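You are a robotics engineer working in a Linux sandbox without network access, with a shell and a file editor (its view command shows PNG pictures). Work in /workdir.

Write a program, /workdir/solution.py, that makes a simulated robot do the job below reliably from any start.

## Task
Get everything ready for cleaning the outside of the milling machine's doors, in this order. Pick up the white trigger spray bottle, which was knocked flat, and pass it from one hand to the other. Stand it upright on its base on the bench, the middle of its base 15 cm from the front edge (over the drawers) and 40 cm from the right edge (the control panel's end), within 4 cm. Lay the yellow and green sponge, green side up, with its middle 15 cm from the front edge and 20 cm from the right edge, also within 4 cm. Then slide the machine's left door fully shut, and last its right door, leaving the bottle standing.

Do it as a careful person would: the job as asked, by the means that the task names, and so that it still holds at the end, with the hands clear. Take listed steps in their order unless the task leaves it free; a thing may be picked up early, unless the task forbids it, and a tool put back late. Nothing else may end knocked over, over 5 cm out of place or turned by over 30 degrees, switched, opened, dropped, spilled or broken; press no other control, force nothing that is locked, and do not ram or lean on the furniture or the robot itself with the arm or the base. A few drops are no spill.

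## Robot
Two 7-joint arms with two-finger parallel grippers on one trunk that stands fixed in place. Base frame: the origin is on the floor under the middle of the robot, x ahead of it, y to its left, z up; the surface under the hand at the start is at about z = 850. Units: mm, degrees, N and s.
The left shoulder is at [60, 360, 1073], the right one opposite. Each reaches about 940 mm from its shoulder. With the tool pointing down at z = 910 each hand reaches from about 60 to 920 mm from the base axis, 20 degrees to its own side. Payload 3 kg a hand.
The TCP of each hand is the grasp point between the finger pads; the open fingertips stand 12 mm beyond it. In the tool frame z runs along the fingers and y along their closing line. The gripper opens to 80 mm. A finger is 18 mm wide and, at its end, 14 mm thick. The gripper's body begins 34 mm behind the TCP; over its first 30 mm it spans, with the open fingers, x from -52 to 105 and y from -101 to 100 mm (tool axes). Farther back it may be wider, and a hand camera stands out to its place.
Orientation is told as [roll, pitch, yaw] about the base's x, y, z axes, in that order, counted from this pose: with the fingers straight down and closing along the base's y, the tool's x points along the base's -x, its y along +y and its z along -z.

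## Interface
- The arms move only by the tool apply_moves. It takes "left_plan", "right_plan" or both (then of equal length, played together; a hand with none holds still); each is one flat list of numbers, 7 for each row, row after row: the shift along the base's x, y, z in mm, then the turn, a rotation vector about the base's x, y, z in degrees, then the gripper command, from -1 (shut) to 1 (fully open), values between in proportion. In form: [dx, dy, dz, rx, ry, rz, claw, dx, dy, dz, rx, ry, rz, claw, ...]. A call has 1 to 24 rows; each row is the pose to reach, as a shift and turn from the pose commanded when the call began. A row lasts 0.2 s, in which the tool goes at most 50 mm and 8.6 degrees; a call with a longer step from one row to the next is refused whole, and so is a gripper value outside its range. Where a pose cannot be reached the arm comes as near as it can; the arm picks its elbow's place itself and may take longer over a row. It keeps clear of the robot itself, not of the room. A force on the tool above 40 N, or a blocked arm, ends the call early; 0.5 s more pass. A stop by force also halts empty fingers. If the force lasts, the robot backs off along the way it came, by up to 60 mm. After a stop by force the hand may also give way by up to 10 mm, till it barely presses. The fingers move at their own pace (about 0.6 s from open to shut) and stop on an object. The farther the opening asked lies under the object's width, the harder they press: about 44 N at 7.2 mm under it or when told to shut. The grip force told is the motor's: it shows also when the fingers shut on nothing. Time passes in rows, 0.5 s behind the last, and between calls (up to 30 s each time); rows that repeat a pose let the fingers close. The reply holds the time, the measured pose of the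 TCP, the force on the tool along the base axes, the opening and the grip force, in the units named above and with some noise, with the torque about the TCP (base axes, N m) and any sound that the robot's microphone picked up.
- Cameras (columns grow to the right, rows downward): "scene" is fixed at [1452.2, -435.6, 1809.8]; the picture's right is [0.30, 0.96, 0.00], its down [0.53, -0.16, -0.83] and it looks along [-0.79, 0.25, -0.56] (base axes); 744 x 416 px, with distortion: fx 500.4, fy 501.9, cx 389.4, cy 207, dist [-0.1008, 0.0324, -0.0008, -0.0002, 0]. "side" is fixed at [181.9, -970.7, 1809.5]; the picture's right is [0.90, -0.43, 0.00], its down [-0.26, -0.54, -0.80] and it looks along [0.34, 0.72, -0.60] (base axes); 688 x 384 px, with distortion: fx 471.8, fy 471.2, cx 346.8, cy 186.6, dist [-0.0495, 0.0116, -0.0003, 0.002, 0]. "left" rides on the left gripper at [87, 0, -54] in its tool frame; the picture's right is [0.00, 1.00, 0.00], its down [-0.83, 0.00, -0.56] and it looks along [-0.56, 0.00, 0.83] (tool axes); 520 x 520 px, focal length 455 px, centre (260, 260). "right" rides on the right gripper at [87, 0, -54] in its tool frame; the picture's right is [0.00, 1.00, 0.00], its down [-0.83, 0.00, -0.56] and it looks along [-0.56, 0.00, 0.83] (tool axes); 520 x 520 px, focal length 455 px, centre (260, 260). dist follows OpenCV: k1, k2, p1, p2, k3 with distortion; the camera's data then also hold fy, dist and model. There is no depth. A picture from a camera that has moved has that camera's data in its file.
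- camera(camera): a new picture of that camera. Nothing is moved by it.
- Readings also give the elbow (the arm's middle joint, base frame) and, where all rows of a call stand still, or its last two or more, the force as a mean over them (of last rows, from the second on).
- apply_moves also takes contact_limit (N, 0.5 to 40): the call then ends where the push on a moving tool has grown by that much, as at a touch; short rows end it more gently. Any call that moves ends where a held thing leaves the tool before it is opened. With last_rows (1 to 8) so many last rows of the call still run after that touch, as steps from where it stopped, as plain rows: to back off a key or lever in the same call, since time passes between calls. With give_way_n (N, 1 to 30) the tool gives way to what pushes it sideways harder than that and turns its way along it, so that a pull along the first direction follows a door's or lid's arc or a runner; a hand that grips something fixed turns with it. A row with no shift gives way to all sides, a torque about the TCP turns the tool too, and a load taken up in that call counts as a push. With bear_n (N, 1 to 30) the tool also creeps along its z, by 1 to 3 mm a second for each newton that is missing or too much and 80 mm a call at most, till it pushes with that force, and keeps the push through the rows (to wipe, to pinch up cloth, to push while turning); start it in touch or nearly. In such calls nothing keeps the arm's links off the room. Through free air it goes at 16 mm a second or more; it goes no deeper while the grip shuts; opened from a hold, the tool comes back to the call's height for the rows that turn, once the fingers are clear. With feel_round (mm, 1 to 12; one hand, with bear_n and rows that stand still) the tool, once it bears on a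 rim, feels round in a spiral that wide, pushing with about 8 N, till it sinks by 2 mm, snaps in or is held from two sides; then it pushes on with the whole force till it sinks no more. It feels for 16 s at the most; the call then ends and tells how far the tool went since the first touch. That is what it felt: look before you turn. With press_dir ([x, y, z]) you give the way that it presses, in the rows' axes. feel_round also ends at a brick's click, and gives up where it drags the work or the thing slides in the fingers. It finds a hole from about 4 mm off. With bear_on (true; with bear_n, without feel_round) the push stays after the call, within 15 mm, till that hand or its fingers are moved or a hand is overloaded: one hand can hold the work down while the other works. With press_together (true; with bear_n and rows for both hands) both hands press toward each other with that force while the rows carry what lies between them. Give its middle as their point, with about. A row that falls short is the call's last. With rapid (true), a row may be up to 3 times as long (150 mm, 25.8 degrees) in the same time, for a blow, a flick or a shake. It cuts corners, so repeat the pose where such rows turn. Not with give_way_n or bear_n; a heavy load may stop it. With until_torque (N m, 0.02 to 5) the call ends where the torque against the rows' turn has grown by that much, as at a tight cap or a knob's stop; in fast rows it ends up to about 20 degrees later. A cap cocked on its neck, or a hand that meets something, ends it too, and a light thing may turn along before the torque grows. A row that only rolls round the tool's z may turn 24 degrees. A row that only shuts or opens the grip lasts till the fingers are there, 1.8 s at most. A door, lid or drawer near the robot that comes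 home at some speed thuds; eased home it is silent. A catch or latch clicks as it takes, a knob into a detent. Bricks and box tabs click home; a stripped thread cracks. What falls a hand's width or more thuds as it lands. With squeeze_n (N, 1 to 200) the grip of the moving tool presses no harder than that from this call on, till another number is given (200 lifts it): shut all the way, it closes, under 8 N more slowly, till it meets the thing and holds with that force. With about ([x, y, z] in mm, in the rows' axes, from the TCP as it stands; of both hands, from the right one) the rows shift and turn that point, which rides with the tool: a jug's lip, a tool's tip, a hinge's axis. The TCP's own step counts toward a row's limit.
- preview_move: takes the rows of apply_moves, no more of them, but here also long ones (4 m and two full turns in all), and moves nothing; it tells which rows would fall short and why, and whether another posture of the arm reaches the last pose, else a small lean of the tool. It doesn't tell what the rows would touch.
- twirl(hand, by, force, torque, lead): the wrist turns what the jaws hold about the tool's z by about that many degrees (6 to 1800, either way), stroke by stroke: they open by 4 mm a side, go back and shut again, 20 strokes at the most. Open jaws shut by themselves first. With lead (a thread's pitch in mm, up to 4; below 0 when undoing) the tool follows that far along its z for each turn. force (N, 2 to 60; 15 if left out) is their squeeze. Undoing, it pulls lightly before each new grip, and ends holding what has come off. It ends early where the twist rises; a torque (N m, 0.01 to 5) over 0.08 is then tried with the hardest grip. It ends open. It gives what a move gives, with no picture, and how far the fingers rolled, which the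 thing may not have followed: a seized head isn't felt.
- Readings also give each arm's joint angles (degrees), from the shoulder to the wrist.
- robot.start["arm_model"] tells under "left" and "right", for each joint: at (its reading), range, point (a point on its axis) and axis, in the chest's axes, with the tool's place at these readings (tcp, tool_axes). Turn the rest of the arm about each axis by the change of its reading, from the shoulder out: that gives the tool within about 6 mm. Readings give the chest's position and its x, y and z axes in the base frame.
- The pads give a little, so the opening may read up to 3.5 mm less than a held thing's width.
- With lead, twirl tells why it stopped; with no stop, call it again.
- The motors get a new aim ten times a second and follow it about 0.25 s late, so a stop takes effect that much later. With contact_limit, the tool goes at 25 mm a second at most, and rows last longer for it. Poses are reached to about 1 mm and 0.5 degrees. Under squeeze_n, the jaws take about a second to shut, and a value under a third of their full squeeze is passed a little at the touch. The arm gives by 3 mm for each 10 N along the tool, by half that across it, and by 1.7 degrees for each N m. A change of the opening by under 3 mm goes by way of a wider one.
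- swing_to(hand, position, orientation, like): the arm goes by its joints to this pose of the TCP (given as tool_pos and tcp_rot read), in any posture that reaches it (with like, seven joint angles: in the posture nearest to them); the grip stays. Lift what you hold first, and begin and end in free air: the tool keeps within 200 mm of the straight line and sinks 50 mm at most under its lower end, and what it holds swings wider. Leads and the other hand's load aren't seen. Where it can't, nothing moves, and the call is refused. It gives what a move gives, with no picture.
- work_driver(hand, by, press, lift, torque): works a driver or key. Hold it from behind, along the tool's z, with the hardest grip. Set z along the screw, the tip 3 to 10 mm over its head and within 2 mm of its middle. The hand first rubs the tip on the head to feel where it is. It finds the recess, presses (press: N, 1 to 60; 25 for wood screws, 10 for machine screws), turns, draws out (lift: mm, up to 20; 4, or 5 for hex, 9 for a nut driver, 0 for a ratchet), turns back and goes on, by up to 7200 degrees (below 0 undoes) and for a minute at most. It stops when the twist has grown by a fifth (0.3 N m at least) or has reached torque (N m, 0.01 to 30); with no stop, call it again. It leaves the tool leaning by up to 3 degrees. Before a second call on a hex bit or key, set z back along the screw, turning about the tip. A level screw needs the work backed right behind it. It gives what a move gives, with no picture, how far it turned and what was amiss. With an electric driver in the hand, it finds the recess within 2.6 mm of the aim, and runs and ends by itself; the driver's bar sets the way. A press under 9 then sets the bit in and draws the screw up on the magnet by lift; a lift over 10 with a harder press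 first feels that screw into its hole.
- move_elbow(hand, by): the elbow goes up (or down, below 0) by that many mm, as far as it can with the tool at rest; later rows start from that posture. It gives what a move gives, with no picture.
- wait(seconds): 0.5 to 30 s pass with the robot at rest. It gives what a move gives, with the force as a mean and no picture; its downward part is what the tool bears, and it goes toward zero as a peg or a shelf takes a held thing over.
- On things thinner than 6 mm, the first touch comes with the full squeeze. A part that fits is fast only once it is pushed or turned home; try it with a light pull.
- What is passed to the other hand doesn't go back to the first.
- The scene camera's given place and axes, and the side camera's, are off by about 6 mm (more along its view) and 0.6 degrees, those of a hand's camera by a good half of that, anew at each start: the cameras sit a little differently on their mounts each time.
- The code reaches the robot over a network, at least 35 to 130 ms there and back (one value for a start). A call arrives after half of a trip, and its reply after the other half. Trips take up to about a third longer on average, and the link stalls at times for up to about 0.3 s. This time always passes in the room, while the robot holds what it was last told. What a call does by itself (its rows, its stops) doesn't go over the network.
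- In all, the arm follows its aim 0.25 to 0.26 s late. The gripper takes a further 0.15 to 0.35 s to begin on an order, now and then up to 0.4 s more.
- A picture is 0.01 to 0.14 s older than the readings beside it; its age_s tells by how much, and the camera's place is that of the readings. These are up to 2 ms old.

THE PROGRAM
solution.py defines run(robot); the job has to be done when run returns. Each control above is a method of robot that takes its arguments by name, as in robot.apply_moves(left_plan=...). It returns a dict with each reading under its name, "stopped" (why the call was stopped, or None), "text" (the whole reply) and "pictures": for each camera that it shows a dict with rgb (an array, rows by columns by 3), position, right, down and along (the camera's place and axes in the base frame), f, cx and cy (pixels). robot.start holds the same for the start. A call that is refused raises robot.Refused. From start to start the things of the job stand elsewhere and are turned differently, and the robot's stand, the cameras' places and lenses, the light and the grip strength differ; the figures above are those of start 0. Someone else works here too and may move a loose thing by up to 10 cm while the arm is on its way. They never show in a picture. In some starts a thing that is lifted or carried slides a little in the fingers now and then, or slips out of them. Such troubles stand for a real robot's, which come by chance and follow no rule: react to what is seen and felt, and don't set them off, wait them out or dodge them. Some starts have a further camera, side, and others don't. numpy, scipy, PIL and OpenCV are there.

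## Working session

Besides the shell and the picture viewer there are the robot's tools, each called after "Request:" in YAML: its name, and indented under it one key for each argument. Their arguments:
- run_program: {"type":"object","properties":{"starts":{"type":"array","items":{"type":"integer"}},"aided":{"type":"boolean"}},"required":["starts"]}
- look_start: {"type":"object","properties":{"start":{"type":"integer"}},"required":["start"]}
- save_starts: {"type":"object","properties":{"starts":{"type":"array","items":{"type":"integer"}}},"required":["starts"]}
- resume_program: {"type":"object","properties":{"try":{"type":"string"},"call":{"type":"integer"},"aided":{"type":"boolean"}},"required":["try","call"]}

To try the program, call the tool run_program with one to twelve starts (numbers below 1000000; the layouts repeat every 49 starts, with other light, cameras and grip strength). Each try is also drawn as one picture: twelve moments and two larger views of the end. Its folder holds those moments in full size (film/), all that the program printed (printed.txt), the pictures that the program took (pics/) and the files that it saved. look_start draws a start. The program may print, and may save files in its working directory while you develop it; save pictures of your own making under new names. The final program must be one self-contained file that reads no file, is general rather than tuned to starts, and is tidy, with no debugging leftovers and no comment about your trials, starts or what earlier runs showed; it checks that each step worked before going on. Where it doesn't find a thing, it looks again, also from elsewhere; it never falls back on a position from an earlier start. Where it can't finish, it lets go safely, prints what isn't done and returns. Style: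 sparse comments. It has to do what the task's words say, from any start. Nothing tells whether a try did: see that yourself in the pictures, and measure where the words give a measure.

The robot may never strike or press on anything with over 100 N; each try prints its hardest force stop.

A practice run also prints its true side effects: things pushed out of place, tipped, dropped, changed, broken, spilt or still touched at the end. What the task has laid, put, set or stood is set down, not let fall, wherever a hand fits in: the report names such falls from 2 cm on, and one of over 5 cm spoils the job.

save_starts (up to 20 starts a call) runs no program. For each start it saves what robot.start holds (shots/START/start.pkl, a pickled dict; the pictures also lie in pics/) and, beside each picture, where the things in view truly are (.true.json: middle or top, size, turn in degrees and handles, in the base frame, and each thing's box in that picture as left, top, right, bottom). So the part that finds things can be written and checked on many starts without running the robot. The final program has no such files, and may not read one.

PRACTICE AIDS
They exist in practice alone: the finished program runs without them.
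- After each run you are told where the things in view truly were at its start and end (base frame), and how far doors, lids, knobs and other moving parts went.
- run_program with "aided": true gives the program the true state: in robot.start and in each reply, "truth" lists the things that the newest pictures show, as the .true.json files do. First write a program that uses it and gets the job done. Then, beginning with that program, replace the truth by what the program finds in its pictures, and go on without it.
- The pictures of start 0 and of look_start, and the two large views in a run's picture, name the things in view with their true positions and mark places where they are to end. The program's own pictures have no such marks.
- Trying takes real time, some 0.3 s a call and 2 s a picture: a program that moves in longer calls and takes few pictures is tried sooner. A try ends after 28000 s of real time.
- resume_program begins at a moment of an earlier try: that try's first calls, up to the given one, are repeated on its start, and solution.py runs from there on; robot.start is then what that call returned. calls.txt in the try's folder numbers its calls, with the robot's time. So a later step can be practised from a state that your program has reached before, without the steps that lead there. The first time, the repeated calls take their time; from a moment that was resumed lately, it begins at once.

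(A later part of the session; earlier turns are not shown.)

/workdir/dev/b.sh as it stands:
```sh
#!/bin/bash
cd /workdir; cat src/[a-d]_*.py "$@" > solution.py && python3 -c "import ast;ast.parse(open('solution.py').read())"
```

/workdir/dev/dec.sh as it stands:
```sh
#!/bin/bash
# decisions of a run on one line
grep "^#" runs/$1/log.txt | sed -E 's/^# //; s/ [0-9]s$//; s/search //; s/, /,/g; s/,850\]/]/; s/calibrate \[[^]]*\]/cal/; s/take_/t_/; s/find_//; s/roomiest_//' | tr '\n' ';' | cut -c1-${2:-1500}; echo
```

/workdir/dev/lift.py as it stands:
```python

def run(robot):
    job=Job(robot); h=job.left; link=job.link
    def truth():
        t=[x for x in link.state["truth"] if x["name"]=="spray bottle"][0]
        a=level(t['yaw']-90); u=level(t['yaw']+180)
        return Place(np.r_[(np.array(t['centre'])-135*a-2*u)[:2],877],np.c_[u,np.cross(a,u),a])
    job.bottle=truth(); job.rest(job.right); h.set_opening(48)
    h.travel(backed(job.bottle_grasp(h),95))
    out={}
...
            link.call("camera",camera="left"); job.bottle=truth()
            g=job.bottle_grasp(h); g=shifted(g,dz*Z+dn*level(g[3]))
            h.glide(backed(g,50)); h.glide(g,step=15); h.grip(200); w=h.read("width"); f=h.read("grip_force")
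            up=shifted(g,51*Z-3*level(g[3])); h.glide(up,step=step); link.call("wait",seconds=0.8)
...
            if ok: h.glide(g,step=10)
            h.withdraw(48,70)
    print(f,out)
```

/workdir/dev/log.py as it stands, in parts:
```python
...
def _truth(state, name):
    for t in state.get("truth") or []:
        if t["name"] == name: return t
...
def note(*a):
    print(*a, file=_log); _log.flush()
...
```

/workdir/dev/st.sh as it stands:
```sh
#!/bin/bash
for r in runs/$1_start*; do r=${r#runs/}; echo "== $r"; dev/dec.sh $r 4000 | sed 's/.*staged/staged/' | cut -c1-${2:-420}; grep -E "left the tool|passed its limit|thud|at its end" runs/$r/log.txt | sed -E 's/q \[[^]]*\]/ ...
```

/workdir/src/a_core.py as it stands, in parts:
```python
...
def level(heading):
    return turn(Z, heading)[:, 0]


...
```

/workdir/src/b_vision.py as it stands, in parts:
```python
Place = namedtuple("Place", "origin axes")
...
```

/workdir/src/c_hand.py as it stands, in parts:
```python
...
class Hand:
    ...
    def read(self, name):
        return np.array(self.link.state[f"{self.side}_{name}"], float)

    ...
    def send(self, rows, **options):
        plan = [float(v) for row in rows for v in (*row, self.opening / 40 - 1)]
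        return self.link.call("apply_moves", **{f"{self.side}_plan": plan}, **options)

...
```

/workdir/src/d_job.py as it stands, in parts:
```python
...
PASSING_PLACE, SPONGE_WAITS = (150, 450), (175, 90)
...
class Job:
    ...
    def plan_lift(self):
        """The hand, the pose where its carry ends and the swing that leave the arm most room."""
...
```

Request:
run_program:
  starts: [268,8,125]
  aided: true

```text
start 268: the program ran to its end; ended at 210 s after 148 calls; force stops 0; side effects: none; picture: runs/023_start268/film.png
truly, at the start (base frame, mm): spray bottle middle [463.0, 361.0, 877.0], turned -51.0 degrees; loading bench top [585.0, 125.0, 850.0], turned -90.0 degrees; sponge middle [483.0, 105.0, 866.0]; left sliding door middle [1019.0, 541.0, 1372.0], slid to 353.0 (shut 0.0, open 353.0); right sliding door middle [1019.0, -576.0, 1372.0], slid to 353.0 (shut 0.0, open 353.0)
truly, at the end (base frame, mm): spray bottle middle [464.0, 356.0, 877.0], turned -44.0 degrees; loading bench top [585.0, 125.0, 850.0], turned -90.0 degrees; sponge middle [483.0, 105.0, 866.0]; left sliding door middle [1019.0, 541.0, 1372.0], slid to 353.0 (shut 0.0, open 353.0); right sliding door middle [1019.0, -576.0, 1372.0], slid to 353.0 (shut 0.0, open 353.0); spray bottle trigger middle [375.0, 317.0, 875.0], turned to -0.0 degrees (shut 0.0, open 20.0); chuck lever middle [589.0, 301.0, 896.0], turned to 90.2 degrees (shut 0.0, open 100.0); right chuck jaw middle [668.0, 322.0, 911.0], slid to 7.9 (shut 0.0, open 10.0); oilstone middle [605.0, 150.0, 862.0], turned -15.0 degrees; left chuck jaw middle [668.0, 398.0, 911.0], slid to 7.9 (shut 0.0, open 10.0); round aluminium slug middle [690.0, 360.0, 917.0], turned -87.0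 degrees; rear chuck jaw middle [734.0, 360.0, 911.0], slid to 7.9 (shut 0.0, open 10.0); scrap tin middle [610.0, 660.0, 880.0], turned -90.0 degrees; aluminium offcut middle [592.0, 670.0, 861.0], turned -90.0 degrees; spoked aluminium wheel middle [805.0, 190.0, 864.0], turned -80.0 degrees; aluminium offcut middle [628.0, 671.0, 859.0], turned -90.0 degrees
truly, parts that move: left sliding door slides from 0 (shut) to 353 (open) mm: 353 at the start, 353 to 353 on the way, 353 at the end; right sliding door slides from 0 (shut) to 353 (open) mm: 353 at the start, 353 to 353 on the way, 353 at the end; spray bottle trigger turns from 0 (shut) to 20 (open) degrees: -0 at the start, -0 to -0 on the way, -0 at the end; chuck lever turns from 0 (shut) to 100 (open) degrees: 90.2 at the start, 90.2 to 90.2 on the way, 90.2 at the end; right chuck jaw slides from 0 (shut) to 10 (open) mm: 7.9 at the start, 7.9 to 7.9 on the way, 7.9 at the end; left chuck jaw slides from 0 (shut) to 10 (open) mm: 7.9 at the start, 7.9 to 7.9 on the way, 7.9 at the end; rear chuck jaw slides from 0 (shut) to 10 (open) mm: 7.9 at the start, 7.9 to 7.9 on the way, 7.9 at the end
20.8 {'fast': ['29.9>29.9', '30.2>30.2', '30.0>30.0', '30.2>30.2'], 'slow': ['30.1>30.0', '30.3>30.3', '30.2>30.2', '30.2>30.2'], 'deep': ['29.8>29.8', '29.8>29.8', '29.3>29.4', '30.1>29.9'], 'neck': ['29.5>29.5', '29.8>29.8', '30.1>30.1', '29.7>29.7']}

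start 8: the program ran to its end; ended at 203 s after 148 calls; force stops 0; side effects: none; picture: runs/023_start8/film.png
truly, at the start (base frame, mm): spray bottle middle [413.0, 311.0, 877.0], turned -51.0 degrees; loading bench top [535.0, 75.0, 850.0], turned -90.0 degrees; sponge middle [592.0, -34.0, 866.0]; left sliding door middle [969.0, 491.0, 1372.0], slid to 353.0 (shut 0.0, open 353.0); right sliding door middle [969.0, -626.0, 1372.0], slid to 353.0 (shut 0.0, open 353.0)
truly, at the end (base frame, mm): spray bottle middle [415.0, 307.0, 877.0], turned -54.0 degrees; loading bench top [535.0, 75.0, 850.0], turned -90.0 degrees; sponge middle [592.0, -34.0, 866.0]; left sliding door middle [969.0, 491.0, 1372.0], slid to 353.0 (shut 0.0, open 353.0); right sliding door middle [969.0, -626.0, 1372.0], slid to 353.0 (shut 0.0, open 353.0); spray bottle trigger middle [321.0, 283.0, 875.0], turned to -0.0 degrees (shut 0.0, open 20.0); chuck lever middle [539.0, 251.0, 896.0], turned to 90.2 degrees (shut 0.0, open 100.0); tool drawer middle [401.0, 360.0, 721.0], slid to 0.0 (shut 0.0, open 380.0); right chuck jaw middle [618.0, 272.0, 911.0], slid to 7.9 (shut 0.0, open 10.0); left chuck jaw middle [618.0, 348.0, 911.0], slid to 7.9 (shut 0.0, open 10.0); oilstone middle [555.0, 100.0, 862.0], turned -15.0 degrees; round aluminium slug middle [640.0, 310.0, 917.0], turned -87.0 degrees; rear chuck jaw middle [684.0, 310.0, 911.0], slid to 7.9 (shut 0.0, open 10.0); scrap tin middle [560.0, 610.0, 880.0], turned -90.0 degrees; aluminium offcut middle [542.0, 620.0, 861.0], turned -90.0 degrees; spoked aluminium wheel middle [755.0, 140.0, 864.0], turned -80.0 degrees
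truly, parts that move: left sliding door slides from 0 (shut) to 353 (open) mm: 353 at the start, 353 to 353 on the way, 353 at the end; right sliding door slides from 0 (shut) to 353 (open) mm: 353 at the start, 353 to 353 on the way, 353 at the end; spray bottle trigger turns from 0 (shut) to 20 (open) degrees: -0 at the start, -0 to -0 on the way, -0 at the end; chuck lever turns from 0 (shut) to 100 (open) degrees: 90.2 at the start, 90.2 to 90.2 on the way, 90.2 at the end; right chuck jaw slides from 0 (shut) to 10 (open) mm: 7.9 at the start, 7.9 to 7.9 on the way, 7.9 at the end; left chuck jaw slides from 0 (shut) to 10 (open) mm: 7.9 at the start, 7.9 to 7.9 on the way, 7.9 at the end; rear chuck jaw slides from 0 (shut) to 10 (open) mm: 7.9 at the start, 7.9 to 7.9 on the way, 7.9 at the end; tool drawer slides from 0 (shut) to 380 (open) mm: 0 at the start, 0 to 0 on the way, 0 at the end
20.9 {'fast': ['29.8>30.2', '29.8>0.5', '30.2>30.2', '29.8>29.8'], 'slow': ['30.4>30.4', '30.3>30.3', '30.3>30.3', '29.9>29.9'], 'deep': ['29.7>29.6', '29.8>29.7', '29.0>29.2', '30.0>29.9'], 'neck': ['29.4>29.4', '29.5>29.5', '29.6>29.6', '30.1>29.8']}

start 125: the program ran to its end; ended at 219 s after 147 calls; force stops 0; side effects: none; picture: runs/023_start125/film.png
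truly, at the start (base frame, mm): spray bottle middle [413.0, 311.0, 877.0], turned -51.0 degrees; loading bench top [535.0, 75.0, 850.0], turned -90.0 degrees; sponge middle [602.0, -21.0, 866.0]; left sliding door middle [969.0, 491.0, 1372.0], slid to 353.0 (shut 0.0, open 353.0); right sliding door middle [969.0, -626.0, 1372.0], slid to 353.0 (shut 0.0, open 353.0)
truly, at the end (base frame, mm): spray bottle middle [416.0, 324.0, 877.0], turned -55.0 degrees; loading bench top [535.0, 75.0, 850.0], turned -90.0 degrees; sponge middle [602.0, -21.0, 866.0]; left sliding door middle [969.0, 491.0, 1372.0], slid to 353.0 (shut 0.0, open 353.0); right sliding door middle [969.0, -626.0, 1372.0], slid to 353.0 (shut 0.0, open 353.0); spray bottle trigger middle [321.0, 302.0, 875.0], turned to -0.0 degrees (shut 0.0, open 20.0); chuck lever middle [539.0, 251.0, 896.0], turned to 90.2 degrees (shut 0.0, open 100.0); right chuck jaw middle [618.0, 272.0, 911.0], slid to 7.9 (shut 0.0, open 10.0); left chuck jaw middle [618.0, 348.0, 911.0], slid to 7.9 (shut 0.0, open 10.0); round aluminium slug middle [640.0, 310.0, 917.0], turned -87.0 degrees; oilstone middle [555.0, 100.0, 862.0], turned -15.0 degrees; rear chuck jaw middle [684.0, 310.0, 911.0], slid to 7.9 (shut 0.0, open 10.0); aluminium offcut middle [560.0, 589.0, 858.0], turned -90.0 degrees; scrap tin middle [560.0, 610.0, 880.0], turned -90.0 degrees; aluminium offcut middle [542.0, 620.0, 861.0], turned -90.0 degrees; aluminium offcut middle [578.0, 621.0, 859.0], turned -90.0 degrees
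truly, parts that move: left sliding door slides from 0 (shut) to 353 (open) mm: 353 at the start, 353 to 353 on the way, 353 at the end; right sliding door slides from 0 (shut) to 353 (open) mm: 353 at the start, 353 to 353 on the way, 353 at the end; spray bottle trigger turns from 0 (shut) to 20 (open) degrees: -0 at the start, -0 to -0 on the way, -0 at the end; chuck lever turns from 0 (shut) to 100 (open) degrees: 90.2 at the start, 90.2 to 90.2 on the way, 90.2 at the end; right chuck jaw slides from 0 (shut) to 10 (open) mm: 7.9 at the start, 7.9 to 7.9 on the way, 7.9 at the end; left chuck jaw slides from 0 (shut) to 10 (open) mm: 7.9 at the start, 7.9 to 7.9 on the way, 7.9 at the end; tool drawer slides from 0 (shut) to 380 (open) mm: 0 at the start, 0 to 0 on the way, 0 at the end; rear chuck jaw slides from 0 (shut) to 10 (open) mm: 7.9 at the start, 7.9 to 7.9 on the way, 7.9 at the end
21.8 {'fast': ['30.3>30.3', '29.8>29.8', '29.8>0.0', '30.2>30.2'], 'slow': ['30.1>29.9', '30.7>30.7', '29.7>29.9', '30.2>30.1'], 'deep': ['29.5>29.6', '30.0>29.4', '30.0>30.0', '29.4>29.3'], 'neck': ['29.5>29.5', '29.5>29.5', '29.6>29.6', '29.8>29.8']}
```

```bash
cd /workdir; sed -i 's/for k in range(4):/for k in range(12):/; s/(("fast",0,0,18),("slow",0,0,5),("deep",-7,0,18),("neck",0,4,18))/(("fast",0,0,18),("new",-4,0,7))/; s/f"{w:.1f}>{h.read(.width.):.1f}"/int(ok)/' dev/lift.py; tail -9 dev/lift.py; dev/b.sh dev/lift.py
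```

```text
        for name,dz,dn,step in (("fast",0,0,18),("new",-4,0,7)):
            link.call("camera",camera="left"); job.bottle=truth()
            g=job.bottle_grasp(h); g=shifted(g,dz*Z+dn*level(g[3]))
            h.glide(backed(g,50)); h.glide(g,step=15); h.grip(200); w=h.read("width"); f=h.read("grip_force")
            up=shifted(g,51*Z-3*level(g[3])); h.glide(up,step=step); link.call("wait",seconds=0.8)
            ok=h.holds(); out.setdefault(name,[]).append(int(ok))
            if ok: h.glide(g,step=10)
            h.withdraw(48,70)
    print(f,out)
```

Request:
run_program:
  starts: [268,8,125]
  aided: true

```text
start 268: the program ran to its end; ended at 316 s after 219 calls; force stops 0; side effects: none; picture: runs/024_start268/film.png
truly, at the start (base frame, mm): spray bottle middle [463.0, 361.0, 877.0], turned -51.0 degrees; loading bench top [585.0, 125.0, 850.0], turned -90.0 degrees; sponge middle [483.0, 105.0, 866.0]; left sliding door middle [1019.0, 541.0, 1372.0], slid to 353.0 (shut 0.0, open 353.0); right sliding door middle [1019.0, -576.0, 1372.0], slid to 353.0 (shut 0.0, open 353.0)
truly, at the end (base frame, mm): spray bottle middle [467.0, 357.0, 877.0], turned -51.0 degrees; loading bench top [585.0, 125.0, 850.0], turned -90.0 degrees; sponge middle [483.0, 105.0, 866.0]; left sliding door middle [1019.0, 541.0, 1372.0], slid to 353.0 (shut 0.0, open 353.0); right sliding door middle [1019.0, -576.0, 1372.0], slid to 353.0 (shut 0.0, open 353.0); spray bottle trigger middle [373.0, 329.0, 875.0], turned to -0.0 degrees (shut 0.0, open 20.0); chuck lever middle [589.0, 301.0, 896.0], turned to 90.2 degrees (shut 0.0, open 100.0); right chuck jaw middle [668.0, 322.0, 911.0], slid to 7.9 (shut 0.0, open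 10.0); oilstone middle [605.0, 150.0, 862.0], turned -15.0 degrees; left chuck jaw middle [668.0, 398.0, 911.0], slid to 7.9 (shut 0.0, open 10.0); round aluminium slug middle [690.0, 360.0, 917.0], turned -87.0 degrees; rear chuck jaw middle [734.0, 360.0, 911.0], slid to 7.9 (shut 0.0, open 10.0); scrap tin middle [610.0, 660.0, 880.0], turned -90.0 degrees; aluminium offcut middle [592.0, 670.0, 861.0], turned -90.0 degrees; spoked aluminium wheel middle [805.0, 190.0, 864.0], turned -80.0 degrees; aluminium offcut middle [628.0, 671.0, 859.0], turned -90.0 degrees
truly, parts that move: left sliding door slides from 0 (shut) to 353 (open) mm: 353 at the start, 353 to 353 on the way, 353 at the end; right sliding door slides from 0 (shut) to 353 (open) mm: 353 at the start, 353 to 353 on the way, 353 at the end; spray bottle trigger turns from 0 (shut) to 20 (open) degrees: -0 at the start, -0 to -0 on the way, -0 at the end; chuck lever turns from 0 (shut) to 100 (open) degrees: 90.2 at the start, 90.2 to 90.2 on the way, 90.2 at the end; right chuck jaw slides from 0 (shut) to 10 (open) mm: 7.9 at the start, 7.9 to 7.9 on the way, 7.9 at the end; left chuck jaw slides from 0 (shut) to 10 (open) mm: 7.9 at the start, 7.9 to 7.9 on the way, 7.9 at the end; rear chuck jaw slides from 0 (shut) to 10 (open) mm: 7.9 at the start, 7.9 to 7.9 on the way, 7.9 at the end
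21.2 {'fast': [1, 1, 1, 1, 1, 1, 1, 1, 1, 1, 1, 1], 'new': [1, 0, 1, 1, 1, 1, 1, 1, 1, 1, 1, 1]}

start 8: the program ran to its end; ended at 308 s after 221 calls; force stops 0; side effects: none; picture: runs/024_start8/film.png
truly, at the start (base frame, mm): spray bottle middle [413.0, 311.0, 877.0], turned -51.0 degrees; loading bench top [535.0, 75.0, 850.0], turned -90.0 degrees; sponge middle [592.0, -34.0, 866.0]; left sliding door middle [969.0, 491.0, 1372.0], slid to 353.0 (shut 0.0, open 353.0); right sliding door middle [969.0, -626.0, 1372.0], slid to 353.0 (shut 0.0, open 353.0)
truly, at the end (base frame, mm): spray bottle middle [431.0, 299.0, 877.0], turned -51.0 degrees; loading bench top [535.0, 75.0, 850.0], turned -90.0 degrees; sponge middle [592.0, -34.0, 866.0]; left sliding door middle [969.0, 491.0, 1372.0], slid to 353.0 (shut 0.0, open 353.0); right sliding door middle [969.0, -626.0, 1372.0], slid to 353.0 (shut 0.0, open 353.0); spray bottle trigger middle [337.0, 270.0, 875.0], turned to -0.0 degrees (shut 0.0, open 20.0); chuck lever middle [539.0, 251.0, 896.0], turned to 90.2 degrees (shut 0.0, open 100.0); right chuck jaw middle [618.0, 272.0, 911.0], slid to 7.9 (shut 0.0, open 10.0); tool drawer middle [401.0, 360.0, 721.0], slid to 0.0 (shut 0.0, open 380.0); oilstone middle [555.0, 100.0, 862.0], turned -15.0 degrees; left chuck jaw middle [618.0, 348.0, 911.0], slid to 7.9 (shut 0.0, open 10.0); round aluminium slug middle [640.0, 310.0, 917.0], turned -87.0 degrees; rear chuck jaw middle [684.0, 310.0, 911.0], slid to 7.9 (shut 0.0, open 10.0); spoked aluminium wheel middle [755.0, 140.0, 864.0], turned -80.0 degrees; scrap tin middle [560.0, 610.0, 880.0], turned -90.0 degrees; aluminium offcut middle [542.0, 620.0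, 861.0], turned -90.0 degrees
truly, parts that move: left sliding door slides from 0 (shut) to 353 (open) mm: 353 at the start, 353 to 353 on the way, 353 at the end; right sliding door slides from 0 (shut) to 353 (open) mm: 353 at the start, 353 to 353 on the way, 353 at the end; spray bottle trigger turns from 0 (shut) to 20 (open) degrees: -0 at the start, -0 to -0 on the way, -0 at the end; chuck lever turns from 0 (shut) to 100 (open) degrees: 90.2 at the start, 90.2 to 90.2 on the way, 90.2 at the end; right chuck jaw slides from 0 (shut) to 10 (open) mm: 7.9 at the start, 7.9 to 7.9 on the way, 7.9 at the end; left chuck jaw slides from 0 (shut) to 10 (open) mm: 7.9 at the start, 7.9 to 7.9 on the way, 7.9 at the end; rear chuck jaw slides from 0 (shut) to 10 (open) mm: 7.9 at the start, 7.9 to 7.9 on the way, 7.9 at the end; tool drawer slides from 0 (shut) to 380 (open) mm: 0 at the start, 0 to 0 on the way, 0 at the end
20.7 {'fast': [1, 1, 1, 1, 1, 1, 1, 1, 1, 1, 1, 1], 'new': [1, 1, 1, 1, 1, 1, 1, 1, 1, 1, 1, 1]}

start 125: the program ran to its end; ended at 329 s after 219 calls; force stops 0; side effects: none; picture: runs/024_start125/film.png
truly, at the start (base frame, mm): spray bottle middle [413.0, 311.0, 877.0], turned -51.0 degrees; loading bench top [535.0, 75.0, 850.0], turned -90.0 degrees; sponge middle [602.0, -21.0, 866.0]; left sliding door middle [969.0, 491.0, 1372.0], slid to 353.0 (shut 0.0, open 353.0); right sliding door middle [969.0, -626.0, 1372.0], slid to 353.0 (shut 0.0, open 353.0)
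truly, at the end (base frame, mm): spray bottle middle [425.0, 321.0, 878.0], turned -44.0 degrees; loading bench top [535.0, 75.0, 850.0], turned -90.0 degrees; sponge middle [602.0, -21.0, 866.0]; left sliding door middle [969.0, 491.0, 1372.0], slid to 353.0 (shut 0.0, open 353.0); right sliding door middle [969.0, -626.0, 1372.0], slid to 353.0 (shut 0.0, open 353.0); spray bottle trigger middle [336.0, 282.0, 878.0], turned to -0.0 degrees (shut 0.0, open 20.0); chuck lever middle [539.0, 251.0, 896.0], turned to 90.2 degrees (shut 0.0, open 100.0); right chuck jaw middle [618.0, 272.0, 911.0], slid to 7.9 (shut 0.0, open 10.0); tool drawer middle [401.0, 360.0, 721.0], slid to 0.0 (shut 0.0, open 380.0); left chuck jaw middle [618.0, 348.0, 911.0], slid to 7.9 (shut 0.0, open 10.0); round aluminium slug middle [640.0, 310.0, 917.0], turned -87.0 degrees; oilstone middle [555.0, 100.0, 862.0], turned -15.0 degrees; rear chuck jaw middle [684.0, 310.0, 911.0], slid to 7.9 (shut 0.0, open 10.0); aluminium offcut middle [560.0, 589.0, 858.0], turned -90.0 degrees; scrap tin middle [560.0, 610.0, 880.0], turned -90.0 degrees; aluminium offcut middle [542.0, 620.0, 861.0], turned -90.0 degrees
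truly, parts that move: left sliding door slides from 0 (shut) to 353 (open) mm: 353 at the start, 353 to 353 on the way, 353 at the end; right sliding door slides from 0 (shut) to 353 (open) mm: 353 at the start, 353 to 353 on the way, 353 at the end; spray bottle trigger turns from 0 (shut) to 20 (open) degrees: -0 at the start, -0 to -0 on the way, -0 at the end; chuck lever turns from 0 (shut) to 100 (open) degrees: 90.2 at the start, 90.2 to 90.2 on the way, 90.2 at the end; right chuck jaw slides from 0 (shut) to 10 (open) mm: 7.9 at the start, 7.9 to 7.9 on the way, 7.9 at the end; left chuck jaw slides from 0 (shut) to 10 (open) mm: 7.9 at the start, 7.9 to 7.9 on the way, 7.9 at the end; tool drawer slides from 0 (shut) to 380 (open) mm: 0 at the start, 0 to 0 on the way, 0 at the end; rear chuck jaw slides from 0 (shut) to 10 (open) mm: 7.9 at the start, 7.9 to 7.9 on the way, 7.9 at the end
22.2 {'fast': [1, 1, 1, 0, 1, 1, 1, 1, 1, 1, 1, 1], 'new': [1, 1, 1, 1, 1, 1, 1, 1, 1, 1, 1, 1]}
```

```bash
cd /workdir; cat > dev/slip.py <<'E'

# ---- practice overlay: the grip goes slack once, at a chosen moment
_WHEN = {416: 1, 426: 2, 484: 3, 398: 6, 502: "head", 454: "release"}
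_st = dict(n=None, done=False)
_take = Job.take_bottle
def _take2(self, hand):
    r = _take(self, hand); _st["n"] = 0 if r else None; _st["job"] = self; return r
Job.take_bottle = _take2
_glide = Hand.glide
def _glide2(self, *path, **kw):
    if _st["n"] is None or _st["done"]: return _glide(self, *path, **kw)
    when = _WHEN[int(_truth(self.link.robot.start, "sponge")["centre"][0])]; job = _st["job"]
    if when == "release" and job.receiver and self is job.left:
        _st["done"] = True; note("# slack")
        job.right.send([np.zeros(6)] * 2, squeeze_n=1); job.right.send([np.zeros(6)], squeeze_n=200)
    elif (when == "head" and job.receiver is self) or (self.opening == 0 and when == _st["n"]):
        _st["done"] = True; note("# slack")
        r = _glide(self, *path, squeeze_n=1, **kw); self.send([np.zeros(6)], squeeze_n=200); return r
    _st["n"] += self.opening == 0
    return _glide(self, *path, **kw)
Hand.glide = _glide2
Job.shut_door = lambda self, hand: None
Job.check_bench = lambda self: None
_ms = Job.move_sponge
Job.move_sponge = lambda self, goal, tol: _ms(self, goal, tol) if goal == SPONGE_WAITS else None
E
dev/b.sh dev/log.py dev/slip.py
```

```text
(no output)
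```

Request:
run_program:
  starts: [0,1,2,3,11,12]
  aided: true

```text
start 0: the program ran to its end; ended at 202 s after 123 calls; force stops 0; side effects: none; picture: runs/025_start0/film.png
truly, at the start (base frame, mm): spray bottle middle [413.0, 311.0, 877.0], turned -51.0 degrees; loading bench top [535.0, 75.0, 850.0], turned -90.0 degrees; sponge middle [416.0, 57.0, 866.0]; left sliding door middle [969.0, 491.0, 1372.0], slid to 353.0 (shut 0.0, open 353.0); right sliding door middle [969.0, -626.0, 1372.0], slid to 353.0 (shut 0.0, open 353.0)
truly, at the end (base frame, mm): spray bottle middle [376.0, -148.0, 985.0], turned 0.0 degrees; loading bench top [535.0, 75.0, 850.0], turned -90.0 degrees; sponge middle [400.0, -455.0, 866.0]; left sliding door middle [969.0, 491.0, 1372.0], slid to 353.0 (shut 0.0, open 353.0); right sliding door middle [969.0, -626.0, 1372.0], slid to 353.0 (shut 0.0, open 353.0); spray bottle trigger middle [340.0, -148.0, 1075.0], turned to -0.0 degrees (shut 0.0, open 20.0)
truly, parts that move: left sliding door slides from 0 (shut) to 353 (open) mm: 353 at the start, 353 to 353 on the way, 353 at the end; right sliding door slides from 0 (shut) to 353 (open) mm: 353 at the start, 353 to 353 on the way, 353 at the end; chuck lever turns from 0 (shut) to 100 (open) degrees: 90.2 at the start, 90.2 to 90.2 on the way, 90.2 at the end; right chuck jaw slides from 0 (shut) to 10 (open) mm: 7.9 at the start, 7.9 to 7.9 on the way, 7.9 at the end; left chuck jaw slides from 0 (shut) to 10 (open) mm: 7.9 at the start, 7.9 to 7.9 on the way, 7.9 at the end; rear chuck jaw slides from 0 (shut) to 10 (open) mm: 7.9 at the start, 7.9 to 7.9 on the way, 7.9 at the end; spray bottle trigger turns from 0 (shut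) to 20 (open) degrees: -0 at the start, -0 to -0 on the way, -0 at the end; air valve lever turns from 0 (shut) to 90 (open) degrees: 90 at the start, 90 to 90 on the way, 90 at the end

start 1: the program ran to its end; ended at 158 s after 102 calls; force stops 0; side effects: none; picture: runs/025_start1/film.png
truly, at the start (base frame, mm): spray bottle middle [413.0, 361.0, 877.0], turned -51.0 degrees; loading bench top [535.0, 125.0, 850.0], turned -90.0 degrees; sponge middle [426.0, 169.0, 866.0]; left sliding door middle [969.0, 541.0, 1372.0], slid to 353.0 (shut 0.0, open 353.0); right sliding door middle [969.0, -577.0, 1372.0], slid to 353.0 (shut 0.0, open 353.0)
truly, at the end (base frame, mm): spray bottle middle [362.0, 341.0, 877.0], turned -48.0 degrees; loading bench top [535.0, 125.0, 850.0], turned -90.0 degrees; sponge middle [402.0, -407.0, 866.0]; left sliding door middle [969.0, 541.0, 1372.0], slid to 353.0 (shut 0.0, open 353.0); right sliding door middle [969.0, -577.0, 1372.0], slid to 353.0 (shut 0.0, open 353.0); left chuck jaw middle [618.0, 398.0, 911.0], slid to 7.9 (shut 0.0, open 10.0)
truly, parts that move: left sliding door slides from 0 (shut) to 353 (open) mm: 353 at the start, 353 to 353 on the way, 353 at the end; right sliding door slides from 0 (shut) to 353 (open) mm: 353 at the start, 353 to 353 on the way, 353 at the end; chuck lever turns from 0 (shut) to 100 (open) degrees: 90.2 at the start, 90.2 to 90.2 on the way, 90.2 at the end; right chuck jaw slides from 0 (shut) to 10 (open) mm: 7.9 at the start, 7.9 to 7.9 on the way, 7.9 at the end; rear chuck jaw slides from 0 (shut) to 10 (open) mm: 7.9 at the start, 7.9 to 7.9 on the way, 7.9 at the end; left chuck jaw slides from 0 (shut) to 10 (open) mm: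 7.9 at the start, 7.9 to 7.9 on the way, 7.9 at the end; spray bottle trigger turns from 0 (shut) to 20 (open) degrees: -0 at the start, -0 to -0 on the way, -0 at the end; air valve lever turns from 0 (shut) to 90 (open) degrees: 90 at the start, 90 to 90 on the way, 90 at the end
Stopped: the bottle lies where the arm can't raise it. Not done: pass the bottle and stand it up; lay the sponge; shut the left door; shut the right door; check the bottle and the sponge.

start 2: the program ran to its end; ended at 202 s after 125 calls; force stops 0; side effects: none; picture: runs/025_start2/film.png
truly, at the start (base frame, mm): spray bottle middle [413.0, 261.0, 877.0], turned -51.0 degrees; loading bench top [535.0, 25.0, 850.0], turned -90.0 degrees; sponge middle [484.0, -84.0, 866.0]; left sliding door middle [969.0, 441.0, 1372.0], slid to 353.0 (shut 0.0, open 353.0); right sliding door middle [969.0, -676.0, 1372.0], slid to 353.0 (shut 0.0, open 353.0)
truly, at the end (base frame, mm): spray bottle middle [374.0, -197.0, 985.0], turned 0.0 degrees; loading bench top [535.0, 25.0, 850.0], turned -90.0 degrees; sponge middle [403.0, -504.0, 866.0]; left sliding door middle [969.0, 441.0, 1372.0], slid to 353.0 (shut 0.0, open 353.0); right sliding door middle [969.0, -676.0, 1372.0], slid to 353.0 (shut 0.0, open 353.0); spray bottle trigger middle [337.0, -197.0, 1075.0], turned to -0.0 degrees (shut 0.0, open 20.0); scrap tin middle [560.0, 560.0, 880.0], turned -90.0 degrees; ink pad middle [525.0, -460.0, 856.0], turned -93.0 degrees
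truly, parts that move: left sliding door slides from 0 (shut) to 353 (open) mm: 353 at the start, 353 to 353 on the way, 353 at the end; right sliding door slides from 0 (shut) to 353 (open) mm: 353 at the start, 353 to 353 on the way, 353 at the end; right chuck jaw slides from 0 (shut) to 10 (open) mm: 7.9 at the start, 7.9 to 7.9 on the way, 7.9 at the end; chuck lever turns from 0 (shut) to 100 (open) degrees: 90.2 at the start, 90.2 to 90.2 on the way, 90.2 at the end; left chuck jaw slides from 0 (shut) to 10 (open) mm: 7.9 at the start, 7.9 to 7.9 on the way, 7.9 at the end; rear chuck jaw slides from 0 (shut) to 10 (open) mm: 7.9 at the start, 7.9 to 7.9 on the way, 7.9 at the end; spray bottle trigger turns from 0 (shut) to 20 (open) degrees: -0 at the start, -0 to -0 on the way, -0 at the end; air valve lever turns from 0 (shut) to 90 (open) degrees: 90 at the start, 90 to 90 on the way, 90 at the end

start 3: the program ran to its end; ended at 195 s after 123 calls; force stops 0; side effects: none; picture: runs/025_start3/film.png
truly, at the start (base frame, mm): spray bottle middle [413.0, 361.0, 877.0], turned -51.0 degrees; loading bench top [535.0, 125.0, 850.0], turned -90.0 degrees; sponge middle [398.0, 46.0, 866.0]; left sliding door middle [969.0, 541.0, 1372.0], slid to 353.0 (shut 0.0, open 353.0); right sliding door middle [969.0, -576.0, 1372.0], slid to 353.0 (shut 0.0, open 353.0)
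truly, at the end (base frame, mm): spray bottle middle [375.0, -99.0, 985.0], turned 0.0 degrees; loading bench top [535.0, 125.0, 850.0], turned -90.0 degrees; sponge middle [401.0, -407.0, 866.0]; left sliding door middle [969.0, 541.0, 1372.0], slid to 353.0 (shut 0.0, open 353.0); right sliding door middle [969.0, -576.0, 1372.0], slid to 353.0 (shut 0.0, open 353.0); left chuck jaw middle [618.0, 398.0, 911.0], slid to 7.9 (shut 0.0, open 10.0)
truly, parts that move: left sliding door slides from 0 (shut) to 353 (open) mm: 353 at the start, 353 to 353 on the way, 353 at the end; right sliding door slides from 0 (shut) to 353 (open) mm: 353 at the start, 353 to 353 on the way, 353 at the end; chuck lever turns from 0 (shut) to 100 (open) degrees: 90.2 at the start, 90.2 to 90.2 on the way, 90.2 at the end; right chuck jaw slides from 0 (shut) to 10 (open) mm: 7.9 at the start, 7.9 to 7.9 on the way, 7.9 at the end; rear chuck jaw slides from 0 (shut) to 10 (open) mm: 7.9 at the start, 7.9 to 7.9 on the way, 7.9 at the end; left chuck jaw slides from 0 (shut) to 10 (open) mm: 7.9 at the start, 7.9 to 7.9 on the way, 7.9 at the end; spray bottle trigger turns from 0 (shut) to 20 (open) degrees: -0 at the start, -0 to -0 on the way, -0 at the end; air valve lever turns from 0 (shut) to 90 (open) degrees: 90 at the start, 90 to 90 on the way, 90 at the end

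start 11: the program ran to its end; ended at 204 s after 120 calls; force stops 0; side effects: none; picture: runs/025_start11/film.png
truly, at the start (base frame, mm): spray bottle middle [463.0, 311.0, 877.0], turned -51.0 degrees; loading bench top [585.0, 75.0, 850.0], turned -90.0 degrees; sponge middle [502.0, 26.0, 866.0]; left sliding door middle [1019.0, 491.0, 1372.0], slid to 353.0 (shut 0.0, open 353.0); right sliding door middle [1019.0, -627.0, 1372.0], slid to 353.0 (shut 0.0, open 353.0)
truly, at the end (base frame, mm): spray bottle middle [418.0, -133.0, 985.0], turned 1.0 degrees; loading bench top [585.0, 75.0, 850.0], turned -90.0 degrees; sponge middle [451.0, -456.0, 866.0]; left sliding door middle [1019.0, 491.0, 1372.0], slid to 353.0 (shut 0.0, open 353.0); right sliding door middle [1019.0, -627.0, 1372.0], slid to 353.0 (shut 0.0, open 353.0); spray bottle trigger middle [382.0, -133.0, 1075.0], turned to -0.0 degrees (shut 0.0, open 20.0)
truly, parts that move: left sliding door slides from 0 (shut) to 353 (open) mm: 353 at the start, 353 to 353 on the way, 353 at the end; right sliding door slides from 0 (shut) to 353 (open) mm: 353 at the start, 353 to 353 on the way, 353 at the end; chuck lever turns from 0 (shut) to 100 (open) degrees: 90.2 at the start, 90.2 to 90.2 on the way, 90.2 at the end; right chuck jaw slides from 0 (shut) to 10 (open) mm: 7.9 at the start, 7.9 to 7.9 on the way, 7.9 at the end; left chuck jaw slides from 0 (shut) to 10 (open) mm: 7.9 at the start, 7.9 to 7.9 on the way, 7.9 at the end; rear chuck jaw slides from 0 (shut) to 10 (open) mm: 7.9 at the start, 7.9 to 7.9 on the way, 7.9 at the end; spray bottle trigger turns from 0 (shut) to 20 (open) degrees: -0 at the start, -0 to -0 on the way, -0 at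 the end; air valve lever turns from 0 (shut) to 90 (open) degrees: 90 at the start, 90 to 90 on the way, 90 at the end

start 12: the program ran to its end; ended at 263 s after 154 calls; force stops 0; side effects: none; picture: runs/025_start12/film.png
truly, at the start (base frame, mm): spray bottle middle [463.0, 311.0, 877.0], turned -51.0 degrees; loading bench top [585.0, 75.0, 850.0], turned -90.0 degrees; sponge middle [454.0, 67.0, 866.0]; left sliding door middle [1019.0, 491.0, 1372.0], slid to 353.0 (shut 0.0, open 353.0); right sliding door middle [1019.0, -627.0, 1372.0], slid to 353.0 (shut 0.0, open 353.0)
truly, at the end (base frame, mm): spray bottle middle [433.0, -133.0, 985.0], turned -179.0 degrees; loading bench top [585.0, 75.0, 850.0], turned -90.0 degrees; sponge middle [452.0, -457.0, 866.0]; left sliding door middle [1019.0, 491.0, 1372.0], slid to 353.0 (shut 0.0, open 353.0); right sliding door middle [1019.0, -627.0, 1372.0], slid to 353.0 (shut 0.0, open 353.0); spray bottle trigger middle [470.0, -132.0, 1075.0], turned to -0.0 degrees (shut 0.0, open 20.0)
truly, parts that move: left sliding door slides from 0 (shut) to 353 (open) mm: 353 at the start, 353 to 353 on the way, 353 at the end; right sliding door slides from 0 (shut) to 353 (open) mm: 353 at the start, 353 to 353 on the way, 353 at the end; chuck lever turns from 0 (shut) to 100 (open) degrees: 90.2 at the start, 90.2 to 90.2 on the way, 90.2 at the end; right chuck jaw slides from 0 (shut) to 10 (open) mm: 7.9 at the start, 7.9 to 7.9 on the way, 7.9 at the end; left chuck jaw slides from 0 (shut) to 10 (open) mm: 7.9 at the start, 7.9 to 7.9 on the way, 7.9 at the end; rear chuck jaw slides from 0 (shut) to 10 (open) mm: 7.9 at the start, 7.9 to 7.9 on the way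, 7.9 at the end; spray bottle trigger turns from 0 (shut) to 20 (open) degrees: -0 at the start, -0 to -0 on the way, -0 at the end; air valve lever turns from 0 (shut) to 90 (open) degrees: 90 at the start, 90 to 90 on the way, 90 at the end
```

```bash
cd /workdir; for s in 0 1 2 3 11 12; do echo "== $s"; grep -B1 -A4 "# slack" runs/025_start$s/log.txt | grep -v "^#" | sed -E 's/q \[[^]]*\]//; s/apply //; s/S \[[^]]*\]//; s/353.0//g; s/, /,/g; s/stopped in row//; s/; the comm.*//; s/glide<//; s/_glide2<//; s/<(stand_bottle|run)//g' | cut -c1-150; dev/dec.sh 025_start$s 3000 | sed 's/.*slack;//'; done
```

```text
== 0
86 138.8 carry<move_bottle l [367,272,929] F [0,-1,-4] w 29.3 44  B [411,309,915] -52.0 73    
87 140.2 carry<move_bottle l [368,274,970] F [0,1,-3] w 30.3 4  B [407,308,942] -51.0 59    
88 141.4 carry<move_bottle l [367,274,970] F [0,0,-3] w 29.8 41  B [407,308,942] -51.0 59    
89 142.8 carry<move_bottle l [377,279,1006] F [1,1,-6] w 29.8 42  B [409,307,964] -51.0 44    
90 143.9 carry<move_bottle l [388,289,1031] F [1,0,-4] w 29.8 42  B [411,309,980] -51.0 28    
108 pass_bottle True;122 bottle [378,-147] x179 up;

== 1
87 131.8 carry<move_bottle l [372,322,972] F [-1,-1,-2] w 30.1 25  B [409,356,944] -50.0 58    
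88 133.6 carry<move_bottle l [380,328,1007] F [0,1,0] w 28.3 0  B [362,343,878] -48.0 91     4 (left hand): the held thing left the tool
89 134.8 carry<move_bottle l [380,328,1006] F [-1,0,-1] w 0.0 18  B [362,341,877] -48.0 91    
90 136.8 set_opening<withdraw<move_bottle l [380,328,1006] F [0,0,0] w 47.7 0  B [362,341,877] -48.0 91    
91 138.6 withdraw<move_bottle l [424,363,1102] F [0,1,0] w 47.7 0  B [362,341,877] -48.0 91    
101 bottle [465,427,877] x131 z-139;

== 2
90 140.6 carry<move_bottle l [380,230,1006] F [0,0,-4] w 30.0 36  B [409,257,966] -49.0 43    
91 142.0 carry<move_bottle l [392,238,1030] F [0,0,-2] w 29.9 1  B [415,261,977] -49.0 33    
92 143.3 carry<move_bottle l [392,238,1031] F [0,-1,0] w 29.3 33  B [415,261,977] -49.0 33    
93 144.6 carry<move_bottle l [403,248,1053] F [0,1,-8] w 29.3 33  B [410,256,991] -49.0 11    
94 146.0 carry<move_bottle l [404,248,1088] F [0,0,-8] w 29.3 34  B [396,244,1026] -49.0 7    
110 pass_bottle True;124 bottle [374,-197] x179 up;

== 3
91 136.8 carry<move_bottle l [402,343,1088] F [-1,-1,-7] w 29.4 45  B [397,344,1027] -53.0 7    
92 138.6 carry<move_bottle l [398,284,1086] F [-1,0,-8] w 29.4 3  B [396,286,1022] -28.0 3    
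93 139.8 carry<move_bottle l [398,284,1086] F [0,0,-8] w 28.8 41  B [396,286,1022] -28.0 3    
94 142.9 carry<move_bottle l [377,72,1082] F [0,0,-8] w 28.8 42  B [375,67,1019] -2.0 7    
95 144.9 carry<move_bottle l [375,-52,1081] F [0,0,-8] w 28.8 41  B [373,-49,1017] -2.0 0    
108 pass_bottle True;122 bottle [378,-99] x178 up;

== 11
106 177.0 move_bottle r [422,-145,1148] F [0,0,0] w 17.1 0  B [418,-130,985] 1.0 1     4 (right hand): the held thing left the tool
107 177.8 move_bottle r [422,-145,1148] F [0,0,0] w 0.0 26  B [418,-134,985] 1.0 0    
108 180.0 set_opening<withdraw<move_bottle r [422,-145,1148] F [0,0,0] w 60.1 0  B [418,-133,985] 1.0 0    
109 181.8 withdraw<move_bottle r [420,-146,1258] F [0,0,0] w 60.1 0  B [418,-133,985] 1.0 0    
119 bottle [419,-133] x-179 up;

== 12
108 175.1 set_opening<withdraw<pass_bottle<move_bottle l [428,-98,1085] F [2,2,1] w 41.8 0  B [423,-98,1016] 0.0 1    
109 176.2 withdraw<pass_bottle<move_bottle r [426,-97,1147] F [0,1,0] w 23.1 0  B [443,-97,993] 2.0 14    
110 177.0 withdraw<pass_bottle<move_bottle r [426,-97,1146] F [0,1,0] w 0.0 29  B [445,-101,992] 0.0 15     1 (right hand): the held thing left the to
111 178.9 withdraw<pass_bottle l [427,13,1085] F [-1,1,-7] w 42.3 0  B [442,12,998] 0.0 13    
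111 pass_bottle True;123 bottle [468,136,877] x160 z-110;123 plan_lift right [427.4,-147.9,1082.0,89.8,90.0] 0;132 t_bottle True;153 bottle [430,-133] x1 up;
```

```bash
cd /workdir; cat dev/plan.py | head -40; python3 - <<'E'
import pickle,numpy as np
s=pickle.load(open('shots/1/start.pkl','rb')); print(s['arm_model']['left']['range'])
E
```

```text
import pickle,sys,time
exec(''.join(open('/workdir/src/'+f).read() for f in('a_core.py','b_vision.py','c_hand.py','d_job.py')))
class R: start=pickle.load(open('/workdir/shots/0/start.pkl','rb'))
j=Job(R)
for top in((535,75),(585,175)):
  j.bench=Place(np.array([top[0]-305,top[1]-625,850.]),np.eye(3))
  for rec in(j.right,None):
    j.receiver=rec
    for base in((150,400),(260,450)):
        out=[]
        for h in range(-180,180,45):
            j.bottle=Place(j.spot(*base,27),np.c_[level(h-90),-Z,level(h)])
            try: hand,end,sw=j.plan_lift(); g=j.bottle_grasp(hand); out.append('%d:%s%d/%d(%d)'%(h,hand.side[0],sw,end[3],hand.rate([backed(g,95),g,*j.lifting(g,end,sw),shifted(backed(end,110),-40*Z)])))
            except Failed: out.append('%d:--'%h)
        print(top,rec and 'P',base,*out,flush=True)
[[-164.0, 164.0], [-99.0, 99.0], [-164.0, 164.0], [6.0, 174.0], [-164.0, 164.0], [-33.0, 179.0], [-209.0, 119.0]]
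```

```bash
cd /workdir; cat > dev/plan2.py <<'E'
import pickle,sys,time
exec(''.join(open('/workdir/src/'+f).read() for f in('a_core.py','b_vision.py','c_hand.py','d_job.py')))
class R: start=pickle.load(open('/workdir/shots/0/start.pkl','rb'))
j=Job(R)
def row(args):
    top,dx=args; out=[]
    j.bench=Place(np.array([top[0]-305,top[1]-625,850.]),np.eye(3))
    for dy in(100,50,0,-50,-100):
      cell=''
      for h in(-165,-141,-115):
        c=np.array([top[0]-122+dx,top[1]+236+dy,877]); j.bottle=Place(c-135*level(h),np.c_[level(h-90),-Z,level(h)])
        try: hand,end,sw=j.plan_lift()[:3]; cell+=' %s%-4d'%(hand.side[0],sw)
        except Failed: cell+=' --   '
      out.append(cell)
    return f'{top} {dx:4d} '+'|'.join(out)
from multiprocessing import Pool
for r in Pool(2).imap(row,[(t,dx) for t in((535,25),(535,175),(585,125)) for dx in(-100,-60,-30,0,60)]): print(r,flush=True)
E
time OMP_NUM_THREADS=1 python3 dev/plan2.py
```

```text
(535, 25) -100  --    --    --   | --    --    --   | r-30  r-60  --   | r0    r-30  r-60 | r0    r-30  l0   
(535, 25)  -60  --    --    --   | --    --    --   | r-30  --    l0   | r-30  r-60  l0   | r0    l0    l0   
(535, 25)  -30  --    --    --   | --    --    l0   | --    l0    l0   | r-30  l0    l0   | l0    l0    l0   
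(535, 25)    0  --    l0    l0   | --    l0    l0   | l0    l0    l0   | l0    l0    l0   | l0    l0    l0   
(535, 25)   60  l0    l0    l0   | l0    l0    l0   | l0    l0    l0   | l0    l0    l0   | l0    l0    l0   
(535, 175) -100  --    --    --   | --    --    --   | --    --    --   | --    --    --   | --    --    --   
(535, 175)  -60  --    --    --   | --    --    --   | --    --    --   | --    --    --   | --    --    --   
(535, 175)  -30  --    --    l0   | --    --    --   | --    --    --   | --    --    --   | --    --    l0   
(535, 175)    0  l0    l0    l0   | l0    l0    l0   | --    l0    l0   | --    l0    l0   | --    l0    l0   
(535, 175)   60  l0    l0    l0   | l0    l0    l0   | l0    l0    l0   | l0    l0    l0   | l0    l0    l0   
(585, 125) -100  --    --    --   | --    --    --   | --    --    --   | --    --    --   | --    --    l0   
(585, 125)  -60  --    l0    l0   | --    --    l0   | --    --    l0   | --    l0    l0   | l0    l0    l0   
(585, 125)  -30  l0    l0    l0   | l0    l0    l0   | l0    l0    l0   | l0    l0    l0   | l0    l0    l0   
(585, 125)    0  l0    l0    l0   | l0    l0    l0   | l0    l0    l0   | l0    l0    l0   | l0    l0    l0   
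(585, 125)   60  l0    l0    l0   | l0    l0    l0   | l0    l0    l0   | l0    l0    l0   | l0    l0    l0   
real	0m55.436s
user	1m32.930s
sys	0m0.193s
```

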